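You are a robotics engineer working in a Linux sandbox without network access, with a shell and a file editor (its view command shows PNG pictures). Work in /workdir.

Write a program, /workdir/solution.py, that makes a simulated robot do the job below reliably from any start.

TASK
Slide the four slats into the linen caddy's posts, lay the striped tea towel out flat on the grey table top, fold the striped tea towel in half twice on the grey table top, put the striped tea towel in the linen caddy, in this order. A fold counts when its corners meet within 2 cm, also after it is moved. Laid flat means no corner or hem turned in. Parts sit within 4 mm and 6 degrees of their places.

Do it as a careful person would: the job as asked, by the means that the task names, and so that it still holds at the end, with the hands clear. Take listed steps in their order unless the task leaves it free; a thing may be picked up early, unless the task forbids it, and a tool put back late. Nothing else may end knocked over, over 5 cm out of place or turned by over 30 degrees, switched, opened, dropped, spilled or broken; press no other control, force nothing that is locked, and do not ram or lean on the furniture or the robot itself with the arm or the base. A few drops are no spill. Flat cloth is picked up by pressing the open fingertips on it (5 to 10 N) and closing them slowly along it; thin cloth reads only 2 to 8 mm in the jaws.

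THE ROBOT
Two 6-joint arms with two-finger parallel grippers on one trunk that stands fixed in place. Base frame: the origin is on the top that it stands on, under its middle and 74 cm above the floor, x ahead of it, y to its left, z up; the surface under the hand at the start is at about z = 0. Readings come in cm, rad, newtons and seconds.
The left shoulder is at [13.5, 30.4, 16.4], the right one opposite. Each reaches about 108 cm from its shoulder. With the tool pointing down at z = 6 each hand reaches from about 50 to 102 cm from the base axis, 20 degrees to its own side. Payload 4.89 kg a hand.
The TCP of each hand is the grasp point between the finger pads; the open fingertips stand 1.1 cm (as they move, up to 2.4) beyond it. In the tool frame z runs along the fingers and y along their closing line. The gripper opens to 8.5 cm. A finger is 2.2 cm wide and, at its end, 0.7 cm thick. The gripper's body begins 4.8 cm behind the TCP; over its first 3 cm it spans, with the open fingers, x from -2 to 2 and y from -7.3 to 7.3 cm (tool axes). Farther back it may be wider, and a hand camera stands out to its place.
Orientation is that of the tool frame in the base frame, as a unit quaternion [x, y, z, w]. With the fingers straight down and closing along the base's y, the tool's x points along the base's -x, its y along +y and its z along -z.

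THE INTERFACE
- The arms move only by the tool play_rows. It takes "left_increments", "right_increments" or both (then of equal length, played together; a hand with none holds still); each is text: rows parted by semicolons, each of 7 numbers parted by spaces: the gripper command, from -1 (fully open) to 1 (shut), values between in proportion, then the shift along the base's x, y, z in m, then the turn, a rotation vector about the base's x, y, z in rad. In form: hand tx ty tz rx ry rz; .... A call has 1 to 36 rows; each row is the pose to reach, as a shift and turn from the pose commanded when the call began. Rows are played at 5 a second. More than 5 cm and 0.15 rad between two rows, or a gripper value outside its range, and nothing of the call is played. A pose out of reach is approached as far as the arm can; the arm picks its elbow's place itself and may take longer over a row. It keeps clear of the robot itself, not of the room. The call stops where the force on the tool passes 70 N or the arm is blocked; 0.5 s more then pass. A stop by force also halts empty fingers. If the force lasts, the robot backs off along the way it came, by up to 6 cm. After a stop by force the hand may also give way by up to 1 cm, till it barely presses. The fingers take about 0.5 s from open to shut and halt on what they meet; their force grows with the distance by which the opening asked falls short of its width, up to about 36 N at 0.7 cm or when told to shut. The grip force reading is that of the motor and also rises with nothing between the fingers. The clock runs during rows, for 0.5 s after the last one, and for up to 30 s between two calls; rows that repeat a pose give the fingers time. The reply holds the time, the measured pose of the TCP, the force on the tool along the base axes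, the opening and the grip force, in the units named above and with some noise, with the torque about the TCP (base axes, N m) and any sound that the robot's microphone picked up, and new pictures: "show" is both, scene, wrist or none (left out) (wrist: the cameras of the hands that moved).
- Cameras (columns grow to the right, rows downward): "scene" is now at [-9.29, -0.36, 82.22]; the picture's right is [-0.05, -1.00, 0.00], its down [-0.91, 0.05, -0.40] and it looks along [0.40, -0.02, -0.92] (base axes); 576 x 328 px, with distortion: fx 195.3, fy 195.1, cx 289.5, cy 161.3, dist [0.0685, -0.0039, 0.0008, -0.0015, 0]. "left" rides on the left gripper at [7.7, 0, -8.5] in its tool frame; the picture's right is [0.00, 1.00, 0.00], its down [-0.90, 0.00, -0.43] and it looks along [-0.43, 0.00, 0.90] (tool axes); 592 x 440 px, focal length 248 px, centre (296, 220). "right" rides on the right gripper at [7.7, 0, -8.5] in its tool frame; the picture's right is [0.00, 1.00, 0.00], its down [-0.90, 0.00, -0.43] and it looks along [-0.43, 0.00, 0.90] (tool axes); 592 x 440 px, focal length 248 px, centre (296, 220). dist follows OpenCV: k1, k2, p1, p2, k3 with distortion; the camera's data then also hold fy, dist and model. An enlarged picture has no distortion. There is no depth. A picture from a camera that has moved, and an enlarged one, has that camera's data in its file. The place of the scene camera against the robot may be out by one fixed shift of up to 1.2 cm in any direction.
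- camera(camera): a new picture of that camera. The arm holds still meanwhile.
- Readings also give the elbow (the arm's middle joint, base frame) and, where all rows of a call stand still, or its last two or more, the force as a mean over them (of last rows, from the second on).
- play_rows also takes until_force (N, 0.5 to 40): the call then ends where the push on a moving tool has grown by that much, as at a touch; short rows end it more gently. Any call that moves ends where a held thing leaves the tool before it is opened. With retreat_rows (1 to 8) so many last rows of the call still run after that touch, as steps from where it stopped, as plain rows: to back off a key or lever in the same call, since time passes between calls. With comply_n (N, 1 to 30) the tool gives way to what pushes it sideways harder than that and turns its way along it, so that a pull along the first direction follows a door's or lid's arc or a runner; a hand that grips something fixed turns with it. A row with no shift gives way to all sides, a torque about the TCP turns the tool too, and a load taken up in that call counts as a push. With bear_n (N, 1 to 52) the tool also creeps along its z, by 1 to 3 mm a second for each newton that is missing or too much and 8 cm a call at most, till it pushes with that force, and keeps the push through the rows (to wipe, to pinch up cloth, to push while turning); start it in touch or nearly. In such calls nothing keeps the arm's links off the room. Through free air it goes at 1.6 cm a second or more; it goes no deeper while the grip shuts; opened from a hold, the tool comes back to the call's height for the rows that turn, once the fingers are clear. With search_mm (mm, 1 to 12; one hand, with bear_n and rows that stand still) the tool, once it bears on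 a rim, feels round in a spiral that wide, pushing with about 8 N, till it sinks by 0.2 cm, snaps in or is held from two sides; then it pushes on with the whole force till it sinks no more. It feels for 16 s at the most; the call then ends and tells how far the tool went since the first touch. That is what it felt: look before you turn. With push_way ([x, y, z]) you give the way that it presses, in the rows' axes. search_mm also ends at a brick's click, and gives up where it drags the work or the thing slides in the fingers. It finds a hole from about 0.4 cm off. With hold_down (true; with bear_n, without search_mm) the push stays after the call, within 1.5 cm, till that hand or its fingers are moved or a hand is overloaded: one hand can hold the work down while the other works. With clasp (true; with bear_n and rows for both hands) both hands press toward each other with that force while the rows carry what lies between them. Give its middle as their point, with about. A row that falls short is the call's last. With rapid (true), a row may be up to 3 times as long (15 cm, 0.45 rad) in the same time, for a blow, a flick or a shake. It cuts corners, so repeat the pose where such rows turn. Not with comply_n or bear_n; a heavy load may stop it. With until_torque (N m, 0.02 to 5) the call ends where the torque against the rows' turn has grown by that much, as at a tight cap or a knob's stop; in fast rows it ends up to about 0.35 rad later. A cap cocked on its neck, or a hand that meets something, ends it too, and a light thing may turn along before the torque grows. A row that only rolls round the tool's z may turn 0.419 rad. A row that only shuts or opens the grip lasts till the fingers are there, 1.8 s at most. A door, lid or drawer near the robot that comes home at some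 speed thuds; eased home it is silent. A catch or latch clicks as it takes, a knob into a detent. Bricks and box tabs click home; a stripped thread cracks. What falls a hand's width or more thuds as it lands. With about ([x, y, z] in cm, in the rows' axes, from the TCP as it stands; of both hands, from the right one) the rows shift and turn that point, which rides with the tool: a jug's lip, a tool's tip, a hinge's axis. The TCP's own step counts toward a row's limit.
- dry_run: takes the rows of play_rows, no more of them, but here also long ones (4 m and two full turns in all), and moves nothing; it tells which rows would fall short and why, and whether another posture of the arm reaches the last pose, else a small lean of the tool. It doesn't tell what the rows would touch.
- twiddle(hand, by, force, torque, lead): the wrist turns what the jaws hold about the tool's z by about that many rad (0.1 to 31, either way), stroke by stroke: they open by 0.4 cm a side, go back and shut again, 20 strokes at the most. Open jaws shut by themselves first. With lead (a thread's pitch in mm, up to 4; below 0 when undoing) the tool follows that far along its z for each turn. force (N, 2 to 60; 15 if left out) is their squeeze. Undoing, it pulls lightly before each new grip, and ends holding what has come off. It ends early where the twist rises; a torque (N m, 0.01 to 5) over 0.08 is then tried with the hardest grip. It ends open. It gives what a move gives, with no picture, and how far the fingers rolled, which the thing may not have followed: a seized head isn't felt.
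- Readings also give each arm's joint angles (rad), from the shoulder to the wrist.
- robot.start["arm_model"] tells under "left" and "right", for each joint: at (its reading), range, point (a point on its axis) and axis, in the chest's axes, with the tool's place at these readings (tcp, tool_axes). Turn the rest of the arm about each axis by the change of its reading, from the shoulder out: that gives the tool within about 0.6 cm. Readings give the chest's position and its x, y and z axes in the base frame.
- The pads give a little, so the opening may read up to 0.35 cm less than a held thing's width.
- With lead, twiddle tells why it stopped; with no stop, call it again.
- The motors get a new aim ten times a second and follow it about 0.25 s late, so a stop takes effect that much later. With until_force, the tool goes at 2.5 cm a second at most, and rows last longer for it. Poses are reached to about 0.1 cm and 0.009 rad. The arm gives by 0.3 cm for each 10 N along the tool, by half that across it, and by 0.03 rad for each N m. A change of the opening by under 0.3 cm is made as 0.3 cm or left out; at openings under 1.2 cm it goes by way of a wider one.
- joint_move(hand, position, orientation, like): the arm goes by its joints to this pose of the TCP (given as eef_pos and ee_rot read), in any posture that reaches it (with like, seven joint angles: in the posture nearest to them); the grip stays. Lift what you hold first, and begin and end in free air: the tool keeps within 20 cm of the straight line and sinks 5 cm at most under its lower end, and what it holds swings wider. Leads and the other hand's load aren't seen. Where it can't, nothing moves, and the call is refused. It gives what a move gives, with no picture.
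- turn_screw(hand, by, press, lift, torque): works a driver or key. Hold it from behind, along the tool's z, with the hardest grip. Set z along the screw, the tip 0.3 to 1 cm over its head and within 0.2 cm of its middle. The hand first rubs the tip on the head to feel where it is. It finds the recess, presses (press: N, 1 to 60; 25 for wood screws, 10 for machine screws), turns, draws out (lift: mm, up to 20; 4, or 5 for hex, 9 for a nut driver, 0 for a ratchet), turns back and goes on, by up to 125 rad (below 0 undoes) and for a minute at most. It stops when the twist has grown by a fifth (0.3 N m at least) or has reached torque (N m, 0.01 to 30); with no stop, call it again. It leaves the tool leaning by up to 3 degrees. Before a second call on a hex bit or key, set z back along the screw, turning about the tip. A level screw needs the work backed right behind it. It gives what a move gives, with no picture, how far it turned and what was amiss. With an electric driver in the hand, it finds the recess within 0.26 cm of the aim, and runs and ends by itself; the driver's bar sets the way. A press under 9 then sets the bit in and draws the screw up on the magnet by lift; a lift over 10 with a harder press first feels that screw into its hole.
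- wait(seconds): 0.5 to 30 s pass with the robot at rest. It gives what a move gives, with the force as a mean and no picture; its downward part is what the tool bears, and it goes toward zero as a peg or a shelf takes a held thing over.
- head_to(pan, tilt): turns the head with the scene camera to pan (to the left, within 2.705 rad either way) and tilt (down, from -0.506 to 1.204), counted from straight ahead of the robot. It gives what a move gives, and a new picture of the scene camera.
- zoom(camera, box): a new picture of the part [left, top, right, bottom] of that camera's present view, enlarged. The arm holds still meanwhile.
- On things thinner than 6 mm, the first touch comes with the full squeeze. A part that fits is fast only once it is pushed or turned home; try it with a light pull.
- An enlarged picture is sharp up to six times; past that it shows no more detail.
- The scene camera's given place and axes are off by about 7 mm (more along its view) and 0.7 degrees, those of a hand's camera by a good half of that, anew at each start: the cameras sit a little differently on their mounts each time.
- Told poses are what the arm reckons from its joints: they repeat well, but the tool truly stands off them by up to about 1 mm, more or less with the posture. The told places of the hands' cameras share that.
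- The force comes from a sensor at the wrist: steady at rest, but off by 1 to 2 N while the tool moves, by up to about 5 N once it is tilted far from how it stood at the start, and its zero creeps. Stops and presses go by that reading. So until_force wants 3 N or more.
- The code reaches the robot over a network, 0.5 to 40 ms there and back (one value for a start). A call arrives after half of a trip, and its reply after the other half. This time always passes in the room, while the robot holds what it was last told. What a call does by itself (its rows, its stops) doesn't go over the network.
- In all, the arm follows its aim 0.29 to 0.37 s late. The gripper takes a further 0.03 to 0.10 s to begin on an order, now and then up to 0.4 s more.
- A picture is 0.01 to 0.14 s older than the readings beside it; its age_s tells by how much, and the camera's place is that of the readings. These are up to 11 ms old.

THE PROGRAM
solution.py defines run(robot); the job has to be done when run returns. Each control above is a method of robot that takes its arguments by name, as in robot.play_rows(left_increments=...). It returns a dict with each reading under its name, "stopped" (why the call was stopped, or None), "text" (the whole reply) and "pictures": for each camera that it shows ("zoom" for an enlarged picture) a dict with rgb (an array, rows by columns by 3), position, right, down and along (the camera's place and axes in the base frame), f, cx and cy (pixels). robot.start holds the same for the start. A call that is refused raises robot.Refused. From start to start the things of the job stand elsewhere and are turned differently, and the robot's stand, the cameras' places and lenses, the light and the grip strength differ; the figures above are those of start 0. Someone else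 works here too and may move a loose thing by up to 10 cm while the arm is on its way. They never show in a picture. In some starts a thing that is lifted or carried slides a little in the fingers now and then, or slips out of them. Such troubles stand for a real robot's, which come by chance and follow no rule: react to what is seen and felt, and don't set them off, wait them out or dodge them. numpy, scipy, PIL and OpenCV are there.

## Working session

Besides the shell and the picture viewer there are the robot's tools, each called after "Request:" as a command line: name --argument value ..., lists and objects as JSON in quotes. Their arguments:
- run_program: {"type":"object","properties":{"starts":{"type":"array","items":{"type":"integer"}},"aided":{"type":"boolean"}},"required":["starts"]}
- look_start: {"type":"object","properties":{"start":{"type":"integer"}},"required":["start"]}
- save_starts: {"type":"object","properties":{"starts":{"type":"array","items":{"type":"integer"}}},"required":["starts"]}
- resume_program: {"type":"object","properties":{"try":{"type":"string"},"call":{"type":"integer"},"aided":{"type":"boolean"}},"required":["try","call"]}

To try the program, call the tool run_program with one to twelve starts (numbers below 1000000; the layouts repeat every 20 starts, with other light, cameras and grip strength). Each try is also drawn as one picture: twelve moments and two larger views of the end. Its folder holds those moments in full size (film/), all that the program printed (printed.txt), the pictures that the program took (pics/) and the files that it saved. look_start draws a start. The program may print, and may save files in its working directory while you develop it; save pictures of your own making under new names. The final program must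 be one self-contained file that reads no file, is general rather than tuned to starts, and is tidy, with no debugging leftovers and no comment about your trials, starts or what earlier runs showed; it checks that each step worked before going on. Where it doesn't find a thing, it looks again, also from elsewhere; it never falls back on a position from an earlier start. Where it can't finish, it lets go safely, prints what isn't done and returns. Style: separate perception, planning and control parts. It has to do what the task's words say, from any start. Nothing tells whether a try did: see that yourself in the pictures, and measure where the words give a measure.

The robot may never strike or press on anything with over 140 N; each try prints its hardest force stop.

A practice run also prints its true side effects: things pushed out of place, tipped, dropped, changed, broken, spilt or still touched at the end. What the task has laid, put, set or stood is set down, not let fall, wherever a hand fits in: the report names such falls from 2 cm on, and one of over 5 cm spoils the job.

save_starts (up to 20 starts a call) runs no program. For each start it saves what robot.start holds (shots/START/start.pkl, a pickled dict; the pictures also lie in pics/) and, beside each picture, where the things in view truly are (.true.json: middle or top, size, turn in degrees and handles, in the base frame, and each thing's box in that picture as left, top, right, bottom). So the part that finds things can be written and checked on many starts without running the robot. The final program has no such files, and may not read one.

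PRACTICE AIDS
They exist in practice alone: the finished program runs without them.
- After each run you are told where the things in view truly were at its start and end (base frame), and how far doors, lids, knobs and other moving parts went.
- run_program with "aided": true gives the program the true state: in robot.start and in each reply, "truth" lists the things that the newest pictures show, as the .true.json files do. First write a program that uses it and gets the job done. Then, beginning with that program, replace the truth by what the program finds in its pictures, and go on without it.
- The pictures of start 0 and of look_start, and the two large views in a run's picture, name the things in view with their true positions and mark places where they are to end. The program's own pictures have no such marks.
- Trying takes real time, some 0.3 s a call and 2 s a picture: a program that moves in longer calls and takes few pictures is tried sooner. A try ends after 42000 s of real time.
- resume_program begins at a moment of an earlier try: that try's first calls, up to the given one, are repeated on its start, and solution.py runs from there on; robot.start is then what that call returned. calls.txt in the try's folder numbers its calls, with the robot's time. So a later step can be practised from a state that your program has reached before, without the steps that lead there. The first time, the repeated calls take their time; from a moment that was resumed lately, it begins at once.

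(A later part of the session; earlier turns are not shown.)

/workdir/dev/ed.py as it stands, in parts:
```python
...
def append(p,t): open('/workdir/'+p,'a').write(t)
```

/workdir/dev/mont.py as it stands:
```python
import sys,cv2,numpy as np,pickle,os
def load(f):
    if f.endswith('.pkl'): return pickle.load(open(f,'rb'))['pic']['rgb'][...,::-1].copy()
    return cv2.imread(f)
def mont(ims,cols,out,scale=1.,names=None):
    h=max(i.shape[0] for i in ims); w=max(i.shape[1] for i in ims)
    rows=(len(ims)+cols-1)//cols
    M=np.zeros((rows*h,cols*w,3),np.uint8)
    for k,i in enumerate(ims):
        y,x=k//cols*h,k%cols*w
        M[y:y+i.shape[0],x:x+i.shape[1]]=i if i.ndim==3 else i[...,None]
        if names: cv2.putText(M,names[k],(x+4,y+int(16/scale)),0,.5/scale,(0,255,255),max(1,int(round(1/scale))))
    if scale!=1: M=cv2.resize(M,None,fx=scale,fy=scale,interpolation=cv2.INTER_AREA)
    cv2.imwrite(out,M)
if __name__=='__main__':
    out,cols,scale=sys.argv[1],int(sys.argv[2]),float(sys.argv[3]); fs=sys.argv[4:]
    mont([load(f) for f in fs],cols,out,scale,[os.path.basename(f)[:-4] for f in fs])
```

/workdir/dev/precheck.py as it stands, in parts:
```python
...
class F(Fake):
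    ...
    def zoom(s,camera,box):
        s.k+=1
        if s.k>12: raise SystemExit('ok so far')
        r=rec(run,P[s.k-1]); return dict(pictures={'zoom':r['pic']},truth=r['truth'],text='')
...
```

```bash
cd /workdir; cat src/40_cloth.py src/50_poses.py
```

```text
# ======================================================================================
# Perception: the table and the towel
# ======================================================================================

TOWEL_MAP = Grid((16.0, -84.0), (82.0, 45.0), 0.15)
OUTLINE_STEP = 0.25
CLOTH_TOP = 0.25
NEAR_LEFT, FAR_LEFT, FAR_RIGHT, NEAR_RIGHT = range(4)
FAR, NEAR = 1, 3
QUARTERS = np.array([[-1, 1], [1, 1], [1, -1], [-1, -1]])


@dataclass(frozen=True)
class Room:
    """The free part of the table: its far edge, its right edge and the caddy on its left."""
    far: float
    right: float
    caddy: Body

    @property
    def left(self):
        return float(self.caddy.corners()[:, 1].min())


def find_room(view, caddy):
    """The table's grey ends ahead of the camera and to its right; the floor beyond is warmer, or washed out."""
    rgb, seen = view.from_above(TOWEL_MAP, 0.0)
    tone = tones_against_table(rgb, seen)
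    grey = seen & (tone[..., WARMTH] < 0.11) & (tone[..., LIGHTNESS] > -1.0) & (rgb[..., 0] < 243)
    row, column = TOWEL_MAP.cells(view.camera.place).astype(int)
    band = int(18.0 / TOWEL_MAP.cell)
    rows = np.flatnonzero(ndimage.median_filter(grey[:, column - band:column + band].mean(axis=1), 15) > 0.5)
    columns = np.flatnonzero(ndimage.median_filter(grey[max(row - band, 0):row + band].mean(axis=0), 15) > 0.5)
    return Room(*TOWEL_MAP.places([rows[-1] + 0.5, columns[0] - 0.5]), caddy) if len(rows) and len(columns) else None


def disc(radius):
    size = 2 * int(round(radius / TOWEL_MAP.cell)) + 1
    return cv2.getStructuringElement(cv2.MORPH_ELLIPSE, (size, size))


def grown(mask, radius):
    change = cv2.dilate if radius > 0 else cv2.erode
    return change(mask.astype(np.uint8), disc(abs(radius))).astype(bool)


def parts_touching(mask, seeds):
    labels = ndimage.label(mask)[0]
    return mask & np.isin(labels, labels[seeds])


def hidden_by(points, view, z):
    """The cells at this height that lie behind the hull of these points."""
    eye = view.camera.place
    shadow = eye + (points - eye) * (eye[2] - z) / (eye[2] - points[:, 2:])
    cells = cv2.convexHull(np.round(TOWEL_MAP.cells(shadow)[:, ::-1]).astype(np.int32))
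    return cv2.fillConvexPoly(np.zeros(TOWEL_MAP.shape, np.uint8), cells, 1).astype(bool)


def towel_cells(rgb, clear):
    """The cells of the towel and of its stripes. Shadows and sheen are soft, the towel's edge is sharp."""
    tone = tones_against_table(rgb, clear)
    stripes = clear & (tone[..., WARMTH] > 0.45) & (tone[..., LIGHTNESS] > -0.9)
    if stripes.sum() * TOWEL_MAP.cell ** 2 < 1.0:
        return None
    red = np.log(cv2.GaussianBlur(rgb[..., 0], (0, 0), 0.8) + 12.0)
    white = np.percentile(red[grown(stripes, 1.0) & clear], 80)
    grey = np.median(np.r_[red[clear & (red < white - 0.25)], white - 0.25])
    slope = np.hypot(*np.gradient(red)) / TOWEL_MAP.cell
    sheen = (tone[..., WARMTH] < 0.02) & (red < white - 0.035)
    plain = grown(clear & (slope < 0.2) & (sheen | (red < (grey + white) / 2)), -0.45) & ~grown(stripes, 2.0)
    warm = clear & (tone[..., WARMTH] > 0.13) & grown(stripes, 3.2) & ~grown(stripes, 0.45) | stripes
    markers = np.zeros(TOWEL_MAP.shape, np.int32)
    markers[parts_touching(plain, grown(~clear, 1.0))] = 1
    markers[warm | (clear & ~sheen & (red > white - 0.15 * (white - grey)))] = 2
    levels = np.where(clear, np.clip(120 * (red - white) + 230, 30, 255), 0).astype(np.uint8)
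    basin = clear & (cv2.watershed(np.dstack([levels] * 3), markers) != 1)
    nearest = ndimage.distance_transform_edt(grown(basin | ~clear, 0.45), return_distances=False, return_indices=True)
    beside = red[tuple(nearest)]
    cells = grown(grown(basin & (red > beside + np.clip((white - beside) / 2, 0.03, 0.15)) | warm, 0.3), -0.3)
    return ndimage.binary_fill_holes(cells), stripes


@dataclass(frozen=True)
class Corner:
    """A point of the outline, with the ways from it along the hem and along the short edge.

    The score tells how well the stripes and the angle there suit a true corner of the towel, the
    freedom how much bare table lies beside its two edges.
    """
    place: np.ndarray
    hem: np.ndarray
    edge: np.ndarray
    score: float
    freedom: float

    @property
    def is_true(self):
        return self.score > 0.7

    @property
    def inward(self):
        return unit(self.hem + self.edge)

    @property
    def across(self):
        """The way into the towel that is square to the hem."""
        return np.sign(left_of(self.hem) @ self.edge) * left_of(self.hem)


class Towel:
    """The towel as it lies: its cells on the map, its outline and the corners of that."""

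    def __init__(self, cells, stripes):
        self.cells, self.stripes = cells, stripes
        self.area = cells.sum() * TOWEL_MAP.cell ** 2
        contour = max(cv2.findContours(cells.astype(np.uint8), cv2.RETR_EXTERNAL, cv2.CHAIN_APPROX_NONE)[0], key=len)
        points = ndimage.gaussian_filter1d(TOWEL_MAP.places(contour[:, 0, ::-1]), 1.0, axis=0, mode="wrap")
        run = np.r_[0.0, np.cumsum(np.linalg.norm(np.diff(points, axis=0), axis=1))]
        self.outline = np.column_stack([np.interp(np.arange(0, run[-1], OUTLINE_STEP), run, part) for part in points.T])
        angle = wrap(np.radians(cv2.minAreaRect(self.outline.astype(np.float32))[2]), np.pi / 2)
        self.axes = np.array([direction(angle), left_of(direction(angle))])
        self.corners = [self.corner_at(index) for index in self.bends()]

    @staticmethod
    def among(cells, stripes):
        """The patch of these cells that has most of the stripes, if it is large enough."""
        labels, count = ndimage.label(cells)
        patch = cells & (labels == np.argmax(ndimage.sum_labels(cells & grown(stripes, 4.0), labels, range(count + 1))))
        return Towel(patch, stripes) if patch.sum() * TOWEL_MAP.cell ** 2 > 20.0 else None

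    @staticmethod
    def on_table(view, room):
        """The towel on the free part of the table, if it is there."""
        rgb, seen = view.from_above(TOWEL_MAP, CLOTH_TOP)
        x, y, _ = np.moveaxis(TOWEL_MAP.points(0.0), -1, 0)
        free = (x < room.far) & (y > room.right) & ~hidden_by(room.caddy.corners(), view, CLOTH_TOP)
        found = towel_cells(rgb, ndimage.binary_erosion(seen & free & (y < room.caddy.pose.place[1]), disc(0.45)))
        return found and Towel.among(*found)

    @staticmethod
    def in_caddy(view, caddy):
        """What shows of the towel against the caddy's wooden floor, if anything does."""
        rgb, seen = view.from_above(TOWEL_MAP, CADDY_FLOOR + CLOTH_TOP)
        warmth = tones_against_table(rgb, seen)[..., WARMTH]
        inside = caddy.pose.outward(block((0.0, 0.0), POST_PLACE - 0.7, 0.0) + CADDY_FLOOR * UP)
        white = grown(hidden_by(inside, view, CADDY_FLOOR + CLOTH_TOP) & (warmth < 0.3), -0.3)
        cells = ndimage.binary_fill_holes(grown(grown(white, 3.0), -2.7))
        return Towel.among(cells, cells & (warmth > 0.45))

    def bends(self):
        """Where the outline turns sharply outward."""
        span = int(2.0 / OUTLINE_STEP)
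        before = unit(self.outline - np.roll(self.outline, span, axis=0))
        after = unit(np.roll(self.outline, -span, axis=0) - self.outline)
        turn = np.arctan2(before[:, 0] * after[:, 1] - before[:, 1] * after[:, 0], (before * after).sum(axis=1))
        turn *= np.sign(turn.sum())
        return np.flatnonzero((turn > 0.55) & (turn == ndimage.maximum_filter1d(turn, 2 * span + 1, mode="wrap")))

    def corner_at(self, index):
        place = self.outline[index]
        steps = np.arange(int(0.5 / OUTLINE_STEP), int(3.5 / OUTLINE_STEP))
        arms = [self.outline.take(index + side * steps, axis=0, mode="wrap") for side in (-1, 1)]
        ways = [unit(arm[len(arm) // 2:].mean(axis=0) - arm[:len(arm) // 2].mean(axis=0)) for arm in arms]
        crookedness = sum(np.std(arm @ left_of(way)) for arm, way in zip(arms, ways))
        shape = np.clip(1.1 - (ways[0] @ ways[1]) ** 2 - crookedness, 0.0, 1.1)
        beside = [place + run * way - other for way, other in (ways, ways[::-1]) for run in np.arange(0.0, 8.0, 0.25)]
        freedom = 1.0 - TOWEL_MAP.sample(self.cells, beside).mean()
        return max((Corner(place, hem, edge, shape * self.stripe_match(place, hem, edge), freedom)
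                    for hem, edge in (ways, ways[::-1])), key=lambda corner: corner.score)

    def stripe_match(self, place, hem, edge):
        """The share of lines across the hem on which a white band is followed by the wide stripe."""
        depths = np.arange(0.4, 4.6, 0.15)
        lines = place + np.arange(0.7, 4.0, 0.5)[:, None, None] * hem + depths[:, None] * edge
        orange = TOWEL_MAP.sample(self.stripes, lines) > 0.5
        first = depths[orange.argmax(axis=1)]
        return float(np.mean((1.3 < first) & (first < 3.2) & (orange.sum(axis=1) >= 5)))

    def hem_shows(self, start, end):
        """Whether a stripe lies open beside most of this line."""
        across = np.arange(-4.5, 4.5, 0.3)[:, None] * left_of(unit(end - start))
        lines = np.linspace(start, end, 24)[3:-3, None] + across
        return (TOWEL_MAP.sample(self.stripes, lines) > 0.5).any(axis=1).mean() > 0.8

    def oblong(self):
        """The outline's outermost points: near left, far left, far right and near right."""
        return np.array([self.outline[np.argmax(self.outline @ way)] + 0.15 * way for way in unit(QUARTERS @ self.axes)])

    def squared(self, index):
        """The oblong's corner as it would lie if its tip weren't turned up."""
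        across, along = QUARTERS[index][:, None] * self.axes
        near = self.outline[np.linalg.norm(self.outline - self.oblong()[index], axis=1) < 3.0]
        return Corner((near @ across).max() * across + (near @ along).max() * along, -along, -across, 1.0, 1.0)

    def hem(self, side):
        """The corners of the far or the near hem, one for each hand."""
        return dict(zip(HANDS, map(self.squared, (FAR_LEFT, FAR_RIGHT) if side == FAR else (NEAR_LEFT, NEAR_RIGHT))))

    def size(self):
        """The lengths of the oblong's left, far, right and near side."""
        corners = self.oblong()
        return np.linalg.norm(np.roll(corners, -1, axis=0) - corners, axis=1)

    def unevenness(self):
        """How far the outline strays from the oblong's sides."""
        corners = self.oblong().astype(np.float32)
        return max(abs(cv2.pointPolygonTest(corners, tuple(point), True)) for point in self.outline)

    def misfit(self, short, long):
        """How far the oblong's sides are from these lengths."""
        return float(np.abs(self.size() - [short, long] * 2).max())

    def turned_in(self):
        """The oblong's corners at which no true corner shows."""
        return [index for index, place in enumerate(self.oblong())
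                if not any(corner.is_true and distance(corner.place, place) < 1.0 for corner in self.corners)]

    def lies_open(self):
        return self.area > 0.85 * TOWEL_LONG * TOWEL_SHORT and self.misfit(TOWEL_SHORT, TOWEL_LONG) < 8.0

    def lies_flat(self):
        return (not self.turned_in() and self.misfit(TOWEL_SHORT, TOWEL_LONG) < 1.3
                and self.area > 0.96 * TOWEL_LONG * TOWEL_SHORT and self.unevenness() < 1.9)

    def lies_folded(self, times, slack):
        sides = TOWEL_SHORT / 2, TOWEL_LONG / times
        return max(min(self.misfit(*sides), self.misfit(*sides[::-1])), self.unevenness()) < slack


def stripes_run_through(view, corners):
    """Whether all three stripes show along a folded towel, so that no flap lies on it; its first side is a long one."""
    sides = np.linspace(corners[0], corners[1], 30), np.linspace(corners[3], corners[2], 30)
    lines = np.linspace(*sides, 200, axis=1)[3:-3, 6:-6]
    warmth = ndimage.gaussian_filter1d(tones(view.colours(view.pixels(lines)))[..., WARMTH], 1.0, axis=1)
    orange = warmth > np.percentile(warmth, [30, 95]) @ [0.55, 0.45]
    return np.mean((orange[:, 1:] & ~orange[:, :-1]).sum(axis=1) >= 3) > 0.9


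def rim_height(views, corner):
    """How far the hem's rim stands above the wide stripe near this corner, from their parallax in two views."""
    depths = np.arange(-3.0, 6.0, 0.04)
    lines = (at_height(corner.place) + np.arange(0.8, 3.0, 0.2)[:, None, None] * at_height(corner.hem)
             + depths[:, None] * at_height(corner.edge))
    widths = []
    for view in views:
        rgb = ndimage.gaussian_filter1d(view.colours(view.pixels(lines)), 1.5, axis=1)
        warmth = tones(rgb)[..., WARMTH]
        stripe = depths[np.argmax(warmth > np.percentile(warmth, [15, 90]) @ [0.55, 0.45], axis=1)]
        rise = np.gradient(np.log(rgb[..., 0] + 12.0), axis=1) * (depths < stripe[:, None] - 0.4)
        widths.append(stripe - depths[np.argmax(rise, axis=1)])
    parallax = np.median(widths[0] - widths[1])
    first, second = (view.camera.place for view in views)
    return first[2] * parallax / (distance(first, second) + abs(parallax))


# ======================================================================================
# Planning: poses and paths of the hands
# ======================================================================================

def hand_pose(place, yaw, pitch=0.0):
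    """Fingers down, the camera looking toward yaw; a positive pitch makes it look more steeply."""
    return Pose(np.array(place, float), spin(yaw) * Rotation.from_rotvec([0.0, pitch, 0.0]) * FINGERS_DOWN)


def viewpoint(target, yaw, pitch, stand_off):
    """The pose from which a hand's camera sees the target beside the fingers."""
    turn = hand_pose(target, yaw, pitch).turn
    return Pose(target - turn.apply(stand_off * CLEAR_SIGHT + CAMERA_PLACE), turn)


def tip_reach(width):
    """How far the fingertips stand beyond the TCP at this opening."""
    return FINGERTIP - 0.0243 * max(width - 1.07, 0.0) ** 2


def finger_skin(width):
    """Points on the fingers, in the tool frame; they get thicker toward the gripper's body."""
    heights = np.linspace(0.0, 7.0, 15)
    thickness = np.interp(heights, [2.0, 3.7, 5.0], [0.8, 1.5, 3.1])
    return np.array([[x * FINGER_HALF_WIDTH, side * (width / 2 + part * thick), tip_reach(width) - height]
                     for height, thick in zip(heights, thickness)
                     for x, side, part in itertools.product((-1, 0, 1), (-1, 1), np.linspace(0, 1, 6))])


def arm_heading(hand, place):
    offset = np.asarray(place)[:2] - ARM_BASE[hand]
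    return heading(offset) + SIDE[hand] * np.arcsin(min(WRIST_OFFSET / np.linalg.norm(offset), 1.0))


def wrist_angle(hand, place, yaw):
    return wrap(yaw - arm_heading(hand, place))


def easier_yaw(hand, place, yaw):
    """Of the two yaws with the same closing line, the one that twists the wrist less."""
    return yaw if abs(wrist_angle(hand, place, yaw)) <= np.pi / 2 else wrap(yaw + np.pi)


def reach_to_spare(hand, place):
    """How much farther out a hand could go at this height, with its fingers down."""
    stretched = np.sqrt(max(ARM_LENGTH ** 2 - (place[2] + 7.0) ** 2, 0.0)) + 10.0
    return np.hypot(stretched, WRIST_OFFSET) - distance(place[:2], ARM_BASE[hand])


def within_reach(hand, place):
    return distance(place[:2], ARM_BASE[hand]) > LEAST_REACH and reach_to_spare(hand, place) > 1.5


def yaw_and_lean(hand, pose):
    """A hand's turn as a yaw inside the wrist's range and a lean."""
    turn = pose.turn * FINGERS_DOWN.inv()
    yaw = 2 * np.arctan2(*turn.as_quat()[2:])
    yaw = arm_heading(hand, pose.place) + wrist_angle(hand, pose.place, yaw)
    return np.r_[yaw, (spin(-yaw) * turn).as_rotvec()]


def eased(rows):
    """Fractions of a way that speed up and slow down, and never step farther than 1 / rows."""
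    ramp = np.array([0.2, 0.5, 0.8] if rows > 3 else [0.5] if rows > 1 else [])
    steps = np.r_[ramp, np.ones(max(int(np.ceil(rows - 2 * ramp.sum())), 1)), ramp[::-1]]
    return np.cumsum(steps) / steps.sum()


def straight_paths(starts, goals, step):
    """Paths on which the hands arrive together, going at most so many cm in a row."""
    turns = {hand: (yaw_and_lean(hand, starts[hand]), yaw_and_lean(hand, goals[hand])) for hand in goals}
    rows = max(max(distance(starts[hand].place, goals[hand].place), 32 * distance(*turns[hand])) for hand in goals)
    paths = {hand: [] for hand in goals}
    for part, (hand, (first, last)) in itertools.product(eased(rows / step), turns.items()):
        yaw, *lean = first + part * (last - first)
        place = starts[hand].place + part * (goals[hand].place - starts[hand].place)
        paths[hand].append(Pose(place, spin(yaw) * Rotation.from_rotvec(lean) * FINGERS_DOWN))
    return paths


def paths_through(starts, stages, step):
    paths = {hand: [] for hand in stages[0]}
    for before, stage in zip([starts, *stages], stages):
        for hand, path in straight_paths(before, stage, step).items():
            paths[hand] += path
    return paths


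def raised(pose, height):
    return pose.shifted(max(height - pose.place[2], 0.0) * UP)
```

```bash
cd /workdir; cat src/60_control.py src/20_view.py src/90_run.py; cat dev/harness.py dev/common.py
```

```text
# ======================================================================================
# Control
# ======================================================================================

MOST_ROWS = 36
CLEAR_HEIGHT = 13.0


class Setback(Exception):
    """A step has not worked; the message says what is amiss."""


def keep_trying(step, recover, tries, failure):
    """Repeat a step until it returns something, and recover from each setback on the way."""
    for _ in range(tries):
        try:
            outcome = step()
            if outcome:
                return outcome
        except Setback as setback:
            print(f"Setback: {setback}")
            for _ in range(2):
                with suppress(Setback):
                    recover()
                    break
    raise Setback(failure)


class Arms:
    """Moves the two hands and keeps track of what they were last told."""

    def __init__(self, robot):
        self.robot = robot
        self.reading = robot.start
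        self.aims = {hand: self.pose(hand) for hand in HANDS}
        self.widths = {hand: min(self.opening(hand), FULL_OPENING) for hand in HANDS}

    def pose(self, hand):
        return Pose(np.array(self.reading[f"{hand}_eef_pos"]), Rotation.from_quat(self.reading[f"{hand}_ee_rot"]))

    def force(self, hand):
        return np.array(self.reading[f"{hand}_wrist_force"])

    def opening(self, hand):
        return float(self.reading[f"{hand}_opening"])

    def row(self, hand, pose, width):
        aim = self.aims[hand]
        numbers = [1 - 2 * width / FULL_OPENING, *(pose.place - aim.place) / 100,
                   *(pose.turn * aim.turn.inv()).as_rotvec()]
        return " ".join(f"{number:.5f}" for number in numbers)

    def follow(self, paths, widths=None, **options):
        """Play paths of equal length, with an opening for each row; returns why they stopped, if so."""
        count = len(next(iter(paths.values())))
        widths = {hand: [self.widths[hand]] * count for hand in paths} | (widths or {})
        for first in range(0, count, MOST_ROWS):
            rows = range(first, min(first + MOST_ROWS, count))
            texts = {f"{hand}_increments": "; ".join(self.row(hand, path[k], widths[hand][k]) for k in rows)
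                     for hand, path in paths.items()}
            try:
                self.reading = self.robot.play_rows(**texts, **options)
            except self.robot.Refused as refusal:
                raise Setback(f"a move was refused: {refusal}") from refusal
            stopped = self.reading["stopped"] or ("out of reach" in self.reading["text"] and "a pose is out of reach")
            for hand, path in paths.items():
                self.aims[hand] = self.pose(hand) if stopped else path[rows[-1]]
                self.widths[hand] = widths[hand][rows[-1]]
            if stopped:
                return stopped
        return None

    def complete(self, paths, width):
        widths = None if width is None else {hand: [width] * len(path) for hand, path in paths.items()}
        stopped = self.follow(paths, widths)
        if stopped:
            raise Setback(stopped)

    def move(self, *stages, step=4.5, width=None):
        """Go straight to each set of poses in turn."""
        self.complete(paths_through(self.aims, stages, step), width)

    def lead(self, *stances, step=2.5, width=None):
        """Take up each of these stances in turn."""
        self.complete(stance_paths([stances[0].of(self.aims), *stances], step), width)

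    def travel(self, goals, height=CLEAR_HEIGHT, **options):
        """Go to these poses by a way that keeps above this height."""
        over = {hand: raised(goal, height) for hand, goal in goals.items()}
        stages = [over, goals] if any(goal.place[2] < height - 0.5 for goal in goals.values()) else [goals]
        if any(self.aims[hand].place[2] < height - 0.5 for hand in goals):
            stages.insert(0, {hand: raised(self.aims[hand], height) for hand in goals})
        self.move(*stages, **options)

    def trim(self, hand, goal):
        """Take out what is left between a hand and its goal."""
        for _ in range(3):
            pose = self.pose(hand)
            if distance(pose.place[:2], goal.place[:2]) < 0.03 and (pose.turn * goal.turn.inv()).magnitude() < 0.003:
                break
            self.aims[hand] = pose
            self.move({hand: goal})

    def shift(self, hands, shift, step=4.5):
        self.move({hand: self.aims[hand].shifted(shift) for hand in hands}, step=step)

    def grip(self, hands, width):
        self.follow({hand: [self.aims[hand]] for hand in hands}, {hand: [width] for hand in hands})

    def rest(self, seconds=0.5):
        self.reading = self.robot.wait(seconds=seconds)

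    def push(self, hand, shift, force, step=0.3):
        """Go slowly until the push has grown by this force; tells whether it did."""
        start = self.aims[hand]
        parts = np.linspace(0, 1, int(np.ceil(np.linalg.norm(shift) / step)) + 1)[1:]
        stopped = self.follow({hand: [start.shifted(part * np.asarray(shift)) for part in parts]}, until_force=force)
        if stopped:
            self.aims[hand] = start.shifted(unit(shift) * ((self.pose(hand).place - start.place) @ unit(shift)))
        return bool(stopped)

    def drag(self, hand, goal, step):
        """Bear down on what the fingertips touch, and draw it along to the goal."""
        goal = goal.shifted((self.aims[hand].place[2] - goal.place[2]) * UP)
        stopped = self.follow(straight_paths(self.aims, {hand: goal}, step), bear_n=4.0)
        self.aims[hand] = self.pose(hand)
        if stopped:
            raise Setback(stopped)


class Cameras:
    """Takes enlarged pictures, corrected for how each hand camera truly sits on its mount."""

    def __init__(self, robot, arms):
        self.robot = robot
        self.arms = arms
        self.whole = {name: View.of(picture) for name, picture in robot.start["pictures"].items()}
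        self.corrections = {name: np.zeros(6) for name in self.whole}

    def look(self, name, points):
        """A picture of the part of the camera's view that holds these points."""
        whole = self.whole[name]
        if name in HANDS:
            mount = Pose(CAMERA_PLACE, Rotation.from_matrix(CAMERA_AXES.T))
            whole = replace(whole, camera=self.arms.pose(name) * mount)
        pixels = whole.pixels(points)
        low = np.clip(pixels.min(axis=0) - 8, 0, whole.size - 100)
        high = np.clip(pixels.max(axis=0) + 8, low + 60, whole.size)
        reply = self.robot.zoom(camera=name, box=[int(edge) for edge in (*low, *high)])
        return View.of(reply["pictures"]["zoom"]).remounted(self.corrections[name])


# ======================================================================================
# Perception: pictures
# ======================================================================================

@dataclass(frozen=True)
class View:
    """A picture without distortion; the camera's x is its right, y its down, z its view."""
    rgb: np.ndarray
    camera: Pose
    focal: float
    centre: np.ndarray

    @staticmethod
    def of(picture):
        axes = np.array([picture["right"], picture["down"], picture["along"]], float)
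        camera = Pose(np.array(picture["position"], float), Rotation.from_matrix(axes.T))
        centre = np.array([picture["cx"], picture["cy"]], float) - 0.5
        return View(np.asarray(picture["rgb"]), camera, float(picture["f"]), centre)

    @property
    def size(self):
        return np.array(self.rgb.shape[1::-1])

    def remounted(self, correction):
        return replace(self, camera=self.camera.nudged(correction))

    def pixels(self, points):
        points = np.asarray(points, float)
        local = self.camera.inward(points.reshape(-1, 3)).reshape(points.shape)
        return self.centre + self.focal * local[..., :2] / np.maximum(local[..., 2:], 0.1)

    def shows(self, pixels, margin=0):
        return np.all((pixels >= margin) & (pixels <= self.size - 1 - margin), axis=-1)

    def colours(self, pixels):
        return cv2.remap(self.rgb.astype(np.float32), pixels.astype(np.float32), None,
                         cv2.INTER_LINEAR, borderMode=cv2.BORDER_REPLICATE)

    def from_above(self, grid, z):
        """The picture laid on a level plane, and the cells that it covers."""
        pixels = self.pixels(grid.points(z))
        return self.colours(pixels), self.shows(pixels)


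LIGHTNESS, WARMTH, GREENNESS = range(3)


def tones(rgb):
    """Lightness, warmth (red over blue) and greenness, on a logarithmic scale."""
    red, green, blue = np.moveaxis(np.log(rgb + 12.0), -1, 0)
    return np.stack([(red + green + blue) / 3, red - blue, green - (0.7 * red + 0.3 * blue)], -1)


def tones_against_table(rgb, seen=None):
    """Tones of a picture, counted from those of the table, which is its commonest greyish colour."""
    tone = tones(cv2.GaussianBlur(rgb.astype(np.float32), (0, 0), 0.7))
    samples = tone.reshape(-1, 3) if seen is None else tone[seen]
    counts, bins = np.histogram(samples[:, WARMTH], np.arange(-0.4, 0.25, 0.02))
    warmth = bins[np.argmax(ndimage.uniform_filter1d(counts, 3))] + 0.01
    table = samples[np.abs(samples[:, WARMTH] - warmth) < 0.06]
    return tone - np.median(table if len(table) else samples, axis=0)


# ======================================================================================
# The job: from start to end
# ======================================================================================

def run(robot):
    arms = Arms(robot)
    cameras = Cameras(robot, arms)
    watch = CaddyWatch(arms, cameras)
    to_do = ["sliding in the slats", "laying out, folding and stowing the towel"]
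    try:
        keep_trying(watch.get_bearings, watch.stand_back, 3, "the caddy can't be located")
        SlatFitter(arms, cameras, watch).fit_all()
        to_do.pop(0)
        flaws = TowelFolder(arms, cameras, watch).put_away()
        print(f"Not done properly: {'; '.join(flaws)}." if flaws else "Done: the folded towel lies in the finished caddy.")
    except Setback as setback:
        print(f"Not done: {'; '.join(to_do)} ({setback}).")
    with suppress(Setback):
        watch.stand_back()


# ---------------- development harness ----------------
import pickle, time, sys, traceback, os
np.set_printoptions(precision=2, suppress=True, linewidth=200)
_LOG = open('log.txt', 'w', buffering=1)
import builtins
def log(*a): builtins.print(*a, file=_LOG)
class Spy:
    def __init__(s, robot):
        s._r = robot; s.start = robot.start; s.Refused = robot.Refused; s.n = 0; s.last = robot.start; s.truth = robot.start.get('truth')
    def __getattr__(s, name):
        f = getattr(s._r, name)
        def call(**kw):
            who = '/'.join(fr.name for fr in traceback.extract_stack()[:-1] if fr.filename == traceback.extract_stack()[-1].filename and fr.name not in ('run', 'follow', 'traced', '<listcomp>', '<dictcomp>', '<genexpr>', '<lambda>'))[-48:]
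            try: r = f(**kw)
            except Exception as e:
                log('REFUSED', who, name, repr(e)[:300]); raise
            s.n += 1
            if 'clock' in r:
                s.last = r
                hs = [h for h in HANDS if h + '_increments' in kw] or (HANDS if name != 'dry_run' else [])
                log('#%d t=%.1f %s' % (s.n, r['clock'], who), *['| %s %s y%.1f F%s T%s op%s' % (h[0], r[h + '_eef_pos'], np.degrees(wrap(Pose(0, Rotation.from_quat(r[h + '_ee_rot'])).yaw + np.pi)), r[h + '_wrist_force'], r[h + '_wrist_torque'], r[h + '_opening']) for h in hs], ('STOP ' + r['stopped'][:90]) if r['stopped'] else '')
                extra = [l for l in r['text'].split('\n') if not l.startswith(('clock', 'left_', 'right_', 'chest', 'head', 'stopped', 'left joints', 'right joints'))]
                if extra: log('  NOTE', *extra)
            for cam, pic in (r.get('pictures') or {}).items():
                s.truth = r.get('truth')
                pickle.dump(dict(pic=pic, cam=kw.get('camera'), who=who, truth=s.truth, last={k: v for k, v in s.last.items() if k not in ('pictures', 'text', 'truth')}), open('snap_%03d.pkl' % s.n, 'wb'))
                log('#%d PIC %s %s' % (s.n, kw.get('camera'), who), *[(t['own_corners'], t['lies_open'], t['top_z']) for t in s.truth or [] if 'own_corners' in t and SHOW_TOWEL])
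            return r
        return call
SHOW_TOWEL = False
def brief(x):
    if isinstance(x, Pose): return 'P(%s y%.2f)' % (x.place.round(2), np.degrees(x.yaw))
    if isinstance(x, Body): return 'B' + brief(x.pose) + str(np.degrees(x.pose.turn.as_euler('ZYX'))[1:].round(1))
    if isinstance(x, Fit): return 'Fit(%s a=%.2f n=%d)' % (brief(x.body), x.agreement, sum(m.expected for m in x.matches))
    if isinstance(x, dict): return '{' + ', '.join('%s: %s' % (k, brief(v)) for k, v in x.items()) + '}'
    if isinstance(x, (list, tuple)): return '[' + ', '.join(brief(v) for v in x[:8]) + ']'
    if isinstance(x, np.ndarray): return str(x.round(2).tolist()) if x.size <= 16 else 'arr%s' % (x.shape,)
    if isinstance(x, (float, np.floating)): return '%.3f' % x
    if x is None or isinstance(x, (str, int, bool, np.bool_)): return str(x)
    if hasattr(x, '__dataclass_fields__') and not isinstance(x, (View, EdgeMatches, Grid)): return type(x).__name__ + '(' + ', '.join(brief(getattr(x, k)) for k in x.__dataclass_fields__) + ')'
    return type(x).__name__
def trace(owner, *names):
    for name in names:
        f = globals().get(name) if owner is None else getattr(owner, name, None)
        if f is None: continue
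        def make(f, name):
            def traced(*a, **k):
                t = time.process_time()
                try: r = f(*a, **k)
                except Setback as e:
                    log('  !', name, 'SETBACK', e); raise
                log('  >', name, brief(r)[:600], '(%.1fs)' % (time.process_time() - t)); return r
            return traced
        if owner is None: globals()[name] = make(f, name)
        else: setattr(owner, name, make(f, name))
def prepared(robot):
    spy = Spy(robot)
    if set(spy.start.get('pictures') or {}) != {'scene', 'left', 'right'} or 'left_eef_pos' not in spy.start:
        st = dict(spy.wait(seconds=0.5)); st['pictures'] = {c: spy.camera(camera=c)['pictures'][c] for c in ('left', 'right', 'scene')}; st['truth'] = spy.truth; spy.start = st
    return spy
def seed():
    import re
    return int(re.findall(r'start(\d+)', os.getcwd())[-1])
SHOW_TOWEL = True
N = int(os.path.basename(os.getcwd())[:3])
trace(None, 'find_room', 'hem_ends', 'first_holds', 'second_hold', 'overhang_in'); trace(ClothHands, 'tighten', 'pinch')
def describe(t, tag):
    log('TOWEL', tag, 'area %.2f' % (t.area / TOWEL_LONG / TOWEL_SHORT), 'size', t.size(), 'uneven %.1f' % t.unevenness(), 'oblong', t.oblong().round(1).tolist(), [(c.place.round(1).tolist(), round(float(c.score), 2)) for c in t.corners if c.score > 0.3]); return t
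_look = TowelFolder.glance
def overview(self, *a):
    t = _look(self, *a); return t and describe(t, '')
def look(self, *a): return overview(self, *a)
TowelFolder.glance = look
def true_corners(robot):
    return np.array([t['own_corners'] for t in robot.truth if 'own_corners' in t][0])
def true_overhang(view, room, x):
    c = true_corners(SPY[0]); c = c[(c[:, 1] < room.right + 2) & (c[:, 2] < 4)]
    if not len(c): return 2.8
    o = np.sign(room.right - c[:, 1]) * np.hypot(room.right - c[:, 1], 1.1 * np.minimum(c[:, 2] - 0.1, 0))
    log('TEST overhang', o); return o.mean()
def peek(tag=''):
    s = SPY[0]; p = np.array(s.last['right_eef_pos']); log('TEST', tag, Hold.of({RIGHT: Pose(p, Rotation.from_quat(s.last['right_ee_rot']))}).poses()[RIGHT].outward(FINGERTIP * UP), s.last['right_opening'])
    SPY[1].look('scene', np.r_[block(p - [3, 0, 0], (15, 18), 0), [p + [0, 0, 5]]])
SPY = []
def run(robot):
    try: go(robot)
    except Setback as e: print('FAILED', e)
def begin(robot):
    robot = prepared(robot); SPY.append(robot); arms = Arms(robot); cams = Cameras(robot, arms); watch = CaddyWatch(arms, cams)
    SPY.append(cams)
    return arms, cams, watch, TowelFolder(arms, cams, watch)
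def stage(name): log('STAGE', name, SPY[0].n)
def resumed(robot, src):
    import re
    arms, cams, watch, f = begin(robot)
    for l in open('/workdir/runs/%s_start%d/log.txt' % (src, seed())):
        w = l.split()
        if l.startswith('CORR'): cams.corrections[w[1]] = np.array(w[2:], float)
        if l.startswith('CADDY'): watch.caddy = caddy_body(Pose(np.array(w[1:4], float), spin(float(w[4])))); watch.filled = {0, 1, 2, 3}
        m = re.search(r'find_room Room\(([-\d.]+), ([-\d.]+)', l)
        if m: f.room = Room(float(m.group(1)), float(m.group(2)), watch.caddy)
    for h in HANDS: log('CORR', h, *cams.corrections[h])
    log('CADDY', *watch.caddy.pose.place, watch.caddy.pose.yaw); log('find_room', brief(f.room))
    return arms, cams, watch, f
def peek(tag=''):
    s = SPY[0]; p = np.array(s.last['right_eef_pos']); tip = Pose(p, Rotation.from_quat(s.last['right_ee_rot'])).outward(FINGERTIP * UP); log('TEST', tag, tip, s.last['right_opening'])
    if tag in ('hanging', 'wall', 'in'): SPY[1].look('scene', np.r_[block(p, (15, 18), 0), [p + [0, 0, 5]]])
    else: SPY[1].look(RIGHT, SPY[1].arms.pose(RIGHT).outward(block((-1, 0), (8, 7), 0.1) + [0, 0, 3]))
```

```bash
cd /workdir; ls -lt dev/*.py | head -20; ls *.md notes* 2>/dev/null; cat dev/y15.py dev/y14.py dev/y13.py; cat dev/ed.py; tail -120 runs/095_start306/calls.txt | cut -c1-170
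```

```text
-rw-r--r-- 1 agent agent  1052 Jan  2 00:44 dev/t70.py
-rw-r--r-- 1 agent agent   640 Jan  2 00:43 dev/t69.py
-rw-r--r-- 1 agent agent   635 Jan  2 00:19 dev/y14.py
-rw-r--r-- 1 agent agent   789 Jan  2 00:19 dev/sl2.py
-rw-r--r-- 1 agent agent   449 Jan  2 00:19 dev/t68.py
-rw-r--r-- 1 agent agent  1435 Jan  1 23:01 dev/y15.py
-rw-r--r-- 1 agent agent   760 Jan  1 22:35 dev/t67.py
-rw-r--r-- 1 agent agent   960 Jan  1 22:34 dev/t66.py
-rw-r--r-- 1 agent agent  1326 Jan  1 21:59 dev/t65.py
-rw-r--r-- 1 agent agent   448 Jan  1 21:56 dev/t64.py
-rw-r--r-- 1 agent agent  1058 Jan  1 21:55 dev/t63.py
-rw-r--r-- 1 agent agent  2667 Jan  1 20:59 dev/y13.py
-rw-r--r-- 1 agent agent  1413 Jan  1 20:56 dev/t62.py
-rw-r--r-- 1 agent agent   403 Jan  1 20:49 dev/z1.py
-rw-r--r-- 1 agent agent  2883 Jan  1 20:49 dev/zbase.py
-rw-r--r-- 1 agent agent   604 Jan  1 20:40 dev/t60.py
-rw-r--r-- 1 agent agent   941 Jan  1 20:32 dev/t61.py
-rw-r--r-- 1 agent agent  1708 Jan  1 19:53 dev/seq.py
-rw-r--r-- 1 agent agent   716 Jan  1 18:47 dev/precheck.py
-rw-r--r-- 1 agent agent  4233 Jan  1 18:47 dev/harness.py
trace(None, 'clearing_shift', 'slat_grasp', 'spot_caddy', 'find_slats'); trace(SlatFitter, 'get_round')
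_print = print
def print(*a): log('SETBACK', *a)
rng = np.random.default_rng(seed())
DROPS = set(rng.choice(4, 2, replace=False).tolist())
_slide = SlatFitter.slide_in
def slide_in(self, slat, held, side):
    k = len(self.watch.filled)
    if k in DROPS:
        DROPS.remove(k); arms, watch = self.arms, self.watch
        home = holding_pose(LEFT, held, slots(watch.caddy)[side].pose, arms.aims[LEFT].yaw + np.pi)
        inward = unit(at_height(watch.caddy.pose.place - slots(watch.caddy)[side].pose.place))
        path = straight_paths(arms.aims, {LEFT: home.shifted(3.0 * inward + (CARRY_HEIGHT - CADDY_FLOOR) * UP)}, 3.0)[LEFT]
        n = max(int(rng.uniform(0.0, 1.0) ** 1.3 * len(path)), 1)
        path = path[:n] + [path[min(n, len(path) - 1)]]
        log('DROP', k, n)
        arms.follow({LEFT: path}, {LEFT: [0.0] * (n - 1) + [2.2] * 2})
        self.last_seen = arms.pose(LEFT)
        raise Setback('dropped')
    _slide(self, slat, held, side)
SlatFitter.slide_in = slide_in
def go(robot):
    arms, cams, watch, f = begin(robot)
    keep_trying(watch.get_bearings, watch.stand_back, 3, "the caddy can't be located")
    for h in HANDS: log('CORR', h, *cams.corrections[h])
    fitter = SlatFitter(arms, cams, watch)
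    try: fitter.fit_all()
    except Setback as e: _print('FAILED', e)
    watch.stand_back()
trace(None, 'clearing_shift', 'slat_grasp', 'spot_caddy', 'find_slats'); trace(SlatFitter, 'get_round', 'close_on')
_print = print
def print(*a): log('SETBACK', *a); _print(*a)
def go(robot):
    arms, cams, watch, f = begin(robot)
    for l in open('/workdir/runs/092_start%d/log.txt' % seed()):
        w = l.split()
        if l.startswith('CORR'): cams.corrections[w[1]] = np.array(w[2:], float)
    fitter = SlatFitter(arms, cams, watch); fitter.last_seen = Pose(np.array([42., 20, 3]), spin(0))
    fitter.let_go(); watch.search(); watch.filled = {0}
    keep_trying(fitter.fit_next, fitter.let_go, 12, "no"); watch.stand_back()
T0 = time.time()
class TooSlow(Exception): pass
def minutes(): return (time.time() - T0) / 60
_rim = rim_height
def true_z(corner):
    c = true_corners(SPY[0]); return c[np.argmin(np.linalg.norm(c[:, :2] - corner.place, axis=1)), 2]
def rim_height(views, corner):
    h = _rim(views, corner)
    log('RIMH', true_z(corner), round(h, 2), 'far' if corner.edge[0] < 0 else 'near', corner.place, corner.hem, corner.edge)
    return h
trace(None, 'stripes_run_through'); trace(Towel, 'lies_folded')
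def staged(name, tag):
    f = getattr(TowelFolder, name)
    def traced(self, *a):
        if name == 'spread': log('TEST', dict())
        t = f(self, *a)
        if name == 'stow' and t: describe(t, 'caddy')
        stage(tag); return t
    setattr(TowelFolder, name, traced)
for a in (('spread', 'flat'), ('fold_lengthwise', 'fold1'), ('fold_across', 'fold2'), ('stow', 'stowed')): staged(*a)
_print = print
def print(*a): log('SETBACK', *a); _print(*a)
RNG = np.random.default_rng(seed()); CYCLES = [0]; LAST = [None]
_take = TowelFolder.take_hem
def take_hem(self, ends):
    if not (LAST[0].area > 0.93 * TOWEL_LONG * TOWEL_SHORT and all(c.is_true for c in ends.values())): return _take(self, ends)
    CYCLES[0] += 1
    self.rim_heights(ends)
    for hand in HANDS:
        c = ends[hand]; z = true_z(c)
        kind = RNG.choice(['S0', 'S1', 'std'], p=[.6, .4, 0] if z >= 0.5 else [.4, .3, .3] if CYCLES[0] < 4 else [0, 0, 1])
        if kind != 'std': self.hands.pinch({hand: rim_pinch(c, 0.6 * (kind == 'S1'))}, 3.0, at_height(c.across), height=7.0)
        else: self.hands.pinch({hand: corner_pinch(hand, c)}, CORNER_OPENING, height=7.0)
        log('GRAB', hand, kind, z, self.arms.opening(hand), *c.place)
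        if not self.hands.holds(hand): self.take_corner(hand, c); log('GRAB', hand, 'again', z, self.arms.opening(hand), *c.place)
TowelFolder.take_hem = take_hem
_heights = TowelFolder.rim_heights
def rim_heights(self, hem):
    if hem[LEFT].edge[0] > 0 and CYCLES[0] < 3 + seed() % 2 and minutes() < 28: return dict.fromkeys(HANDS, 0.0)
    return _heights(self, hem)
TowelFolder.rim_heights = rim_heights
def go(robot):
    arms, cams, watch, f = begin(robot)
    keep_trying(watch.get_bearings, watch.stand_back, 3, "the caddy can't be located")
    for h in HANDS: log('CORR', h, *cams.corrections[h])
    watch.measure(); log('CADDY', *watch.caddy.pose.place, watch.caddy.pose.yaw); stage('slats')
    fetch = f.fetch
    def timed(*a):
        if minutes() > 50: raise TooSlow()
        LAST[0] = fetch(*a); return LAST[0]
    f.fetch = timed
    try: _print('flaws', f.put_away())
    except TooSlow: _print('cut off')
    watch.stand_back()
def sub(p,a,b,n=1):
    p='/workdir/'+p; s=open(p).read(); assert a in s,(p,a); open(p,'w').write(s.replace(a,b) if n==0 else s.replace(a,b,n))
def between(p,a,b,new):
    p='/workdir/'+p; s=open(p).read(); i=s.index(a); j=s.index(b,i) if b else len(s); open(p,'w').write(s[:i]+new+s[j:])
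def append(p,t): open('/workdir/'+p,'a').write(t)
186 330.8 s wait
187 337.8 s play_rows
188 338.9 s play_rows
189 342.0 s play_rows
190 347.3 s play_rows
191 348.4 s wait
192 348.4 s zoom
193 353.8 s play_rows
194 356.0 s play_rows
195 357.1 s play_rows
196 358.2 s play_rows
197 360.4 s play_rows
198 361.4 s play_rows
199 362.5 s play_rows
200 375.6 s play_rows
201 376.5 s play_rows
202 380.8 s play_rows
203 381.9 s wait
204 382.8 s play_rows
205 383.7 s play_rows
206 384.6 s play_rows
207 387.7 s play_rows
208 389.7 s wait
209 392.6 s play_rows
210 393.7 s wait
211 399.8 s play_rows
212 400.9 s play_rows
213 404.0 s play_rows
214 409.3 s play_rows
215 410.3 s wait
216 410.4 s zoom
217 415.2 s play_rows
218 416.2 s wait
219 416.2 s zoom
220 416.3 s zoom
221 417.6 s play_rows
222 418.6 s wait
223 418.7 s zoom
224 418.7 s zoom
225 419.6 s play_rows
226 421.7 s play_rows
227 423.7 s play_rows
228 425.6 s play_rows
229 427.2 s play_rows
230 434.1 s play_rows
231 435.2 s play_rows
232 438.9 s play_rows
233 444.2 s play_rows
234 445.2 s wait
235 445.2 s zoom
236 449.9 s play_rows
237 452.4 s play_rows
238 455.1 s play_rows
239 459.6 s play_rows
240 460.7 s wait
241 460.7 s zoom
242 465.1 s play_rows
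243 466.2 s wait
244 466.2 s zoom
245 469.6 s play_rows
246 472.7 s play_rows
247 474.2 s play_rows
248 475.3 s play_rows
249 481.6 s play_rows
250 482.9 s play_rows
251 486.1 s play_rows
252 486.9 s play_rows
253 490.1 s play_rows
254 491.6 s play_rows
255 492.6 s play_rows
256 493.6 s play_rows
257 494.6 s wait
258 494.6 s zoom
259 499.1 s play_rows
260 507.0 s play_rows
261 513.7 s play_rows
262 515.2 s play_rows
263 517.5 s play_rows
264 519.8 s play_rows
265 523.5 s play_rows
266 525.0 s play_rows
267 526.6 s play_rows
268 528.1 s play_rows
269 531.2 s play_rows
270 533.9 s play_rows
271 535.4 s play_rows
272 537.0 s play_rows
273 538.5 s play_rows
274 541.4 s play_rows
275 542.5 s wait
276 542.5 s zoom
277 542.6 s zoom
278 547.1 s play_rows
279 549.5 s play_rows
280 557.4 s play_rows
281 561.7 s play_rows
282 566.2 s play_rows
283 567.3 s wait
284 567.3 s zoom
285 570.9 s play_rows
286 574.2 s play_rows
287 577.3 s play_rows
288 578.8 s play_rows
289 579.9 s play_rows
290 585.4 s play_rows
291 591.1 s play_rows
292 596.0 s play_rows
293 599.1 s play_rows
294 600.2 s play_rows
295 601.7 s play_rows
296 604.8 s play_rows
297 606.3 s play_rows
298 607.8 s play_rows
299 609.3 s play_rows
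300 610.8 s play_rows
301 614.9 s play_rows
302 616.0 s wait
303 616.0 s zoom
304 616.2 s zoom
305 619.7 s play_rows
```

```bash
cd /workdir; cat > /tmp/m3.py <<'E'
import sys,glob,cv2
sys.path.insert(0,'dev')
from mont import mont
ims=[];names=[]
for d in sorted(glob.glob(f'runs/{sys.argv[1]}_*')):
    z=sorted(glob.glob(d+'/pics/*zoom.png'))
    for k in (-4,-1):
        im=cv2.imread(z[k]); im=cv2.resize(im,(320,238),interpolation=cv2.INTER_AREA)
        ims.append(im); names.append(d[-3:]+' '+z[k].split('/')[-1][:3])
mont(ims,6,sys.argv[2],1.,names)
E
python3 /tmp/m3.py 095 v/a.png; ls runs | cut -c1-3 | uniq -c | tail -30; ls runs/088_start21* | head -30; cat dev/zbase.py dev/z1.py; du -sh runs; df -h . | tail -1
```

```text
     12 066
     12 067
      1 068
     12 069
     12 070
     12 071
     12 072
     12 073
     12 074
     12 075
      1 076
      1 077
      1 078
      1 079
      1 080
      1 081
      1 082
      1 083
      1 084
      1 085
      1 086
     12 087
     12 088
      1 089
      1 090
      1 091
     12 092
      1 093
      1 094
     12 095
runs/088_start214:
calls.txt
film
film.png
log.txt
pics
printed.txt
snap_003.pkl
snap_006.pkl
snap_009.pkl
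snap_012.pkl
snap_015.pkl
snap_018.pkl
snap_021.pkl
snap_024.pkl
snap_027.pkl
snap_030.pkl
snap_032.pkl
snap_035.pkl
snap_038.pkl
snap_041.pkl
snap_043.pkl
snap_050.pkl
snap_063.pkl
snap_064.pkl
snap_066.pkl
snap_073.pkl
snap_086.pkl
snap_087.pkl
snap_089.pkl
import re, ast
def source_state(robot, src):
    """strip size and corners as the source run saw them before this moment"""
    clock = robot.start['clock']; T = []
    for l in open('/workdir/runs/%s_start%d/log.txt' % (src, seed())):
        m = re.match(r'#\d+ t=([\d.]+)', l)
        if m and float(m.group(1)) > clock + 0.3: break
        if l.startswith('TOWEL'):
            T.append((np.array(re.search(r'size \[([^\]]*)\]', l).group(1).split(), float), np.array(ast.literal_eval(re.search(r'oblong (\[\[.*?\]\])', l).group(1)))))
    return T[-2][0], T[-1][1]
def scene_peek(tag):
    log('PEEK', tag); SPY[0].camera(camera=RIGHT)
def turn_over(robot, src, arch, peeks=(), aside=TURNOVER_ASIDE, last=None, step=2.2):
    arms, cams, watch, f = resumed(robot, src); hands = f.hands; edge = f.room.right
    size, corners = source_state(robot, src); SPY.append(corners[FAR_LEFT])
    arms.widths[RIGHT] = 0.0
    overhang = 2.0 + np.clip(size[FAR] - TOWEL_LONG, 0.4, 1.4)
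    hold = scoop_holds(corners[FAR_RIGHT][0] - aside, edge)[-1]; depth = hold.y - (edge - overhang)
    laid = Hold(corners[FAR_LEFT][0] - aside, corners[FAR_LEFT][1] - depth - 0.1, 1.6, -1.05)
    if last: laid = replace(laid, **last)
    holds = [Hold(blend(hold, laid, a[0]).x - a[1], blend(hold, laid, a[0]).y, *a[2:]) for a in arch] + [laid]
    log('TEST', dict(arch=arch)); k = 0
    for p in list(peeks) + [len(holds) - 1]:
        hands.carry(*holds[k:p + 1], step=step); k = p + 1
        if peeks: scene_peek(p)
    arms.lead(replace(laid, z=laid.z + 0.6), width=1.4)
    arms.lead(replace(laid, y=laid.y + depth + 2.0, z=laid.z + 0.6), step=1.0)
    arms.lead(replace(laid, y=laid.y + depth + 3.0, z=10.0, tilt=-0.5), step=4.0)
    hands.smooth(corners[FAR_LEFT], unit([-1.0, -1.0]), -np.pi / 4, 1.2)
    pack = f.look([RIGHT]); ok = f.stripes_show(RIGHT, pack, 1.0); c = true_corners(SPY[0])
    print('RESULT stripes', ok, 'spread %.1f' % np.linalg.norm(c[:, None] - c, axis=-1).max(), (c - at_height(corners[FAR_LEFT])).round(1).tolist(), pack.size())
    return arms, cams, watch, f, pack, corners
NOW = [(0.2, 0.0, 10.0, 0.6), (0.5, 2.3, 17.0, 0.0), (0.68, 6.0, 13.0, -0.6), (0.8, 7.0, 8.0, -1.0), (0.91, 2.3, 4.5, -1.05), (0.97, 0.0, 3.2, -1.05)]
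def page(s, alpha, theta, phi=None, u=13.0, d=2.0, whole=42.0):
    """arch entry of a paper-like turn; theta in degrees"""
    e = np.array([np.cos(alpha), np.sin(alpha), 0]); n = np.array([-np.sin(alpha), np.cos(alpha), 0]); P = np.array([0, s, 0.]); G = np.array([u, d, 0]) - P
    th = np.radians(theta); p = P + (G @ e) * e + (G @ n) * np.cos(th) * n - (G @ n) * np.sin(th) * UP
    R = Rotation.from_rotvec(-np.radians(theta if phi is None else phi) * e) * Rotation.from_euler('X', np.pi / 2)
    yaw, bank, tilt = R.as_euler('ZYX')
    return tuple(round(float(x), 2) for x in ((p[1] - d) / whole, u - p[0], p[2], tilt, yaw, bank))
V = {85: [page(0, .75, 45), page(0, .75, 90), page(2, .75, 120, 110), page(10, .5, 125, 120), page(17, .3, 145, 140), page(21, .1, 165, 150), NOW[-1]],
     86: [page(2, .45, 45), page(4, .45, 90), page(10, .45, 105), page(15, .35, 125), page(18, .25, 150, 145), page(21, .1, 165, 150), NOW[-1]]}
def go(robot):
    arms, cams, watch, f, pack, corners = turn_over(robot, '075', V[N], peeks=range(1, 6))
13G	runs
/dev/vda        252G   15G   68G  18% /
```

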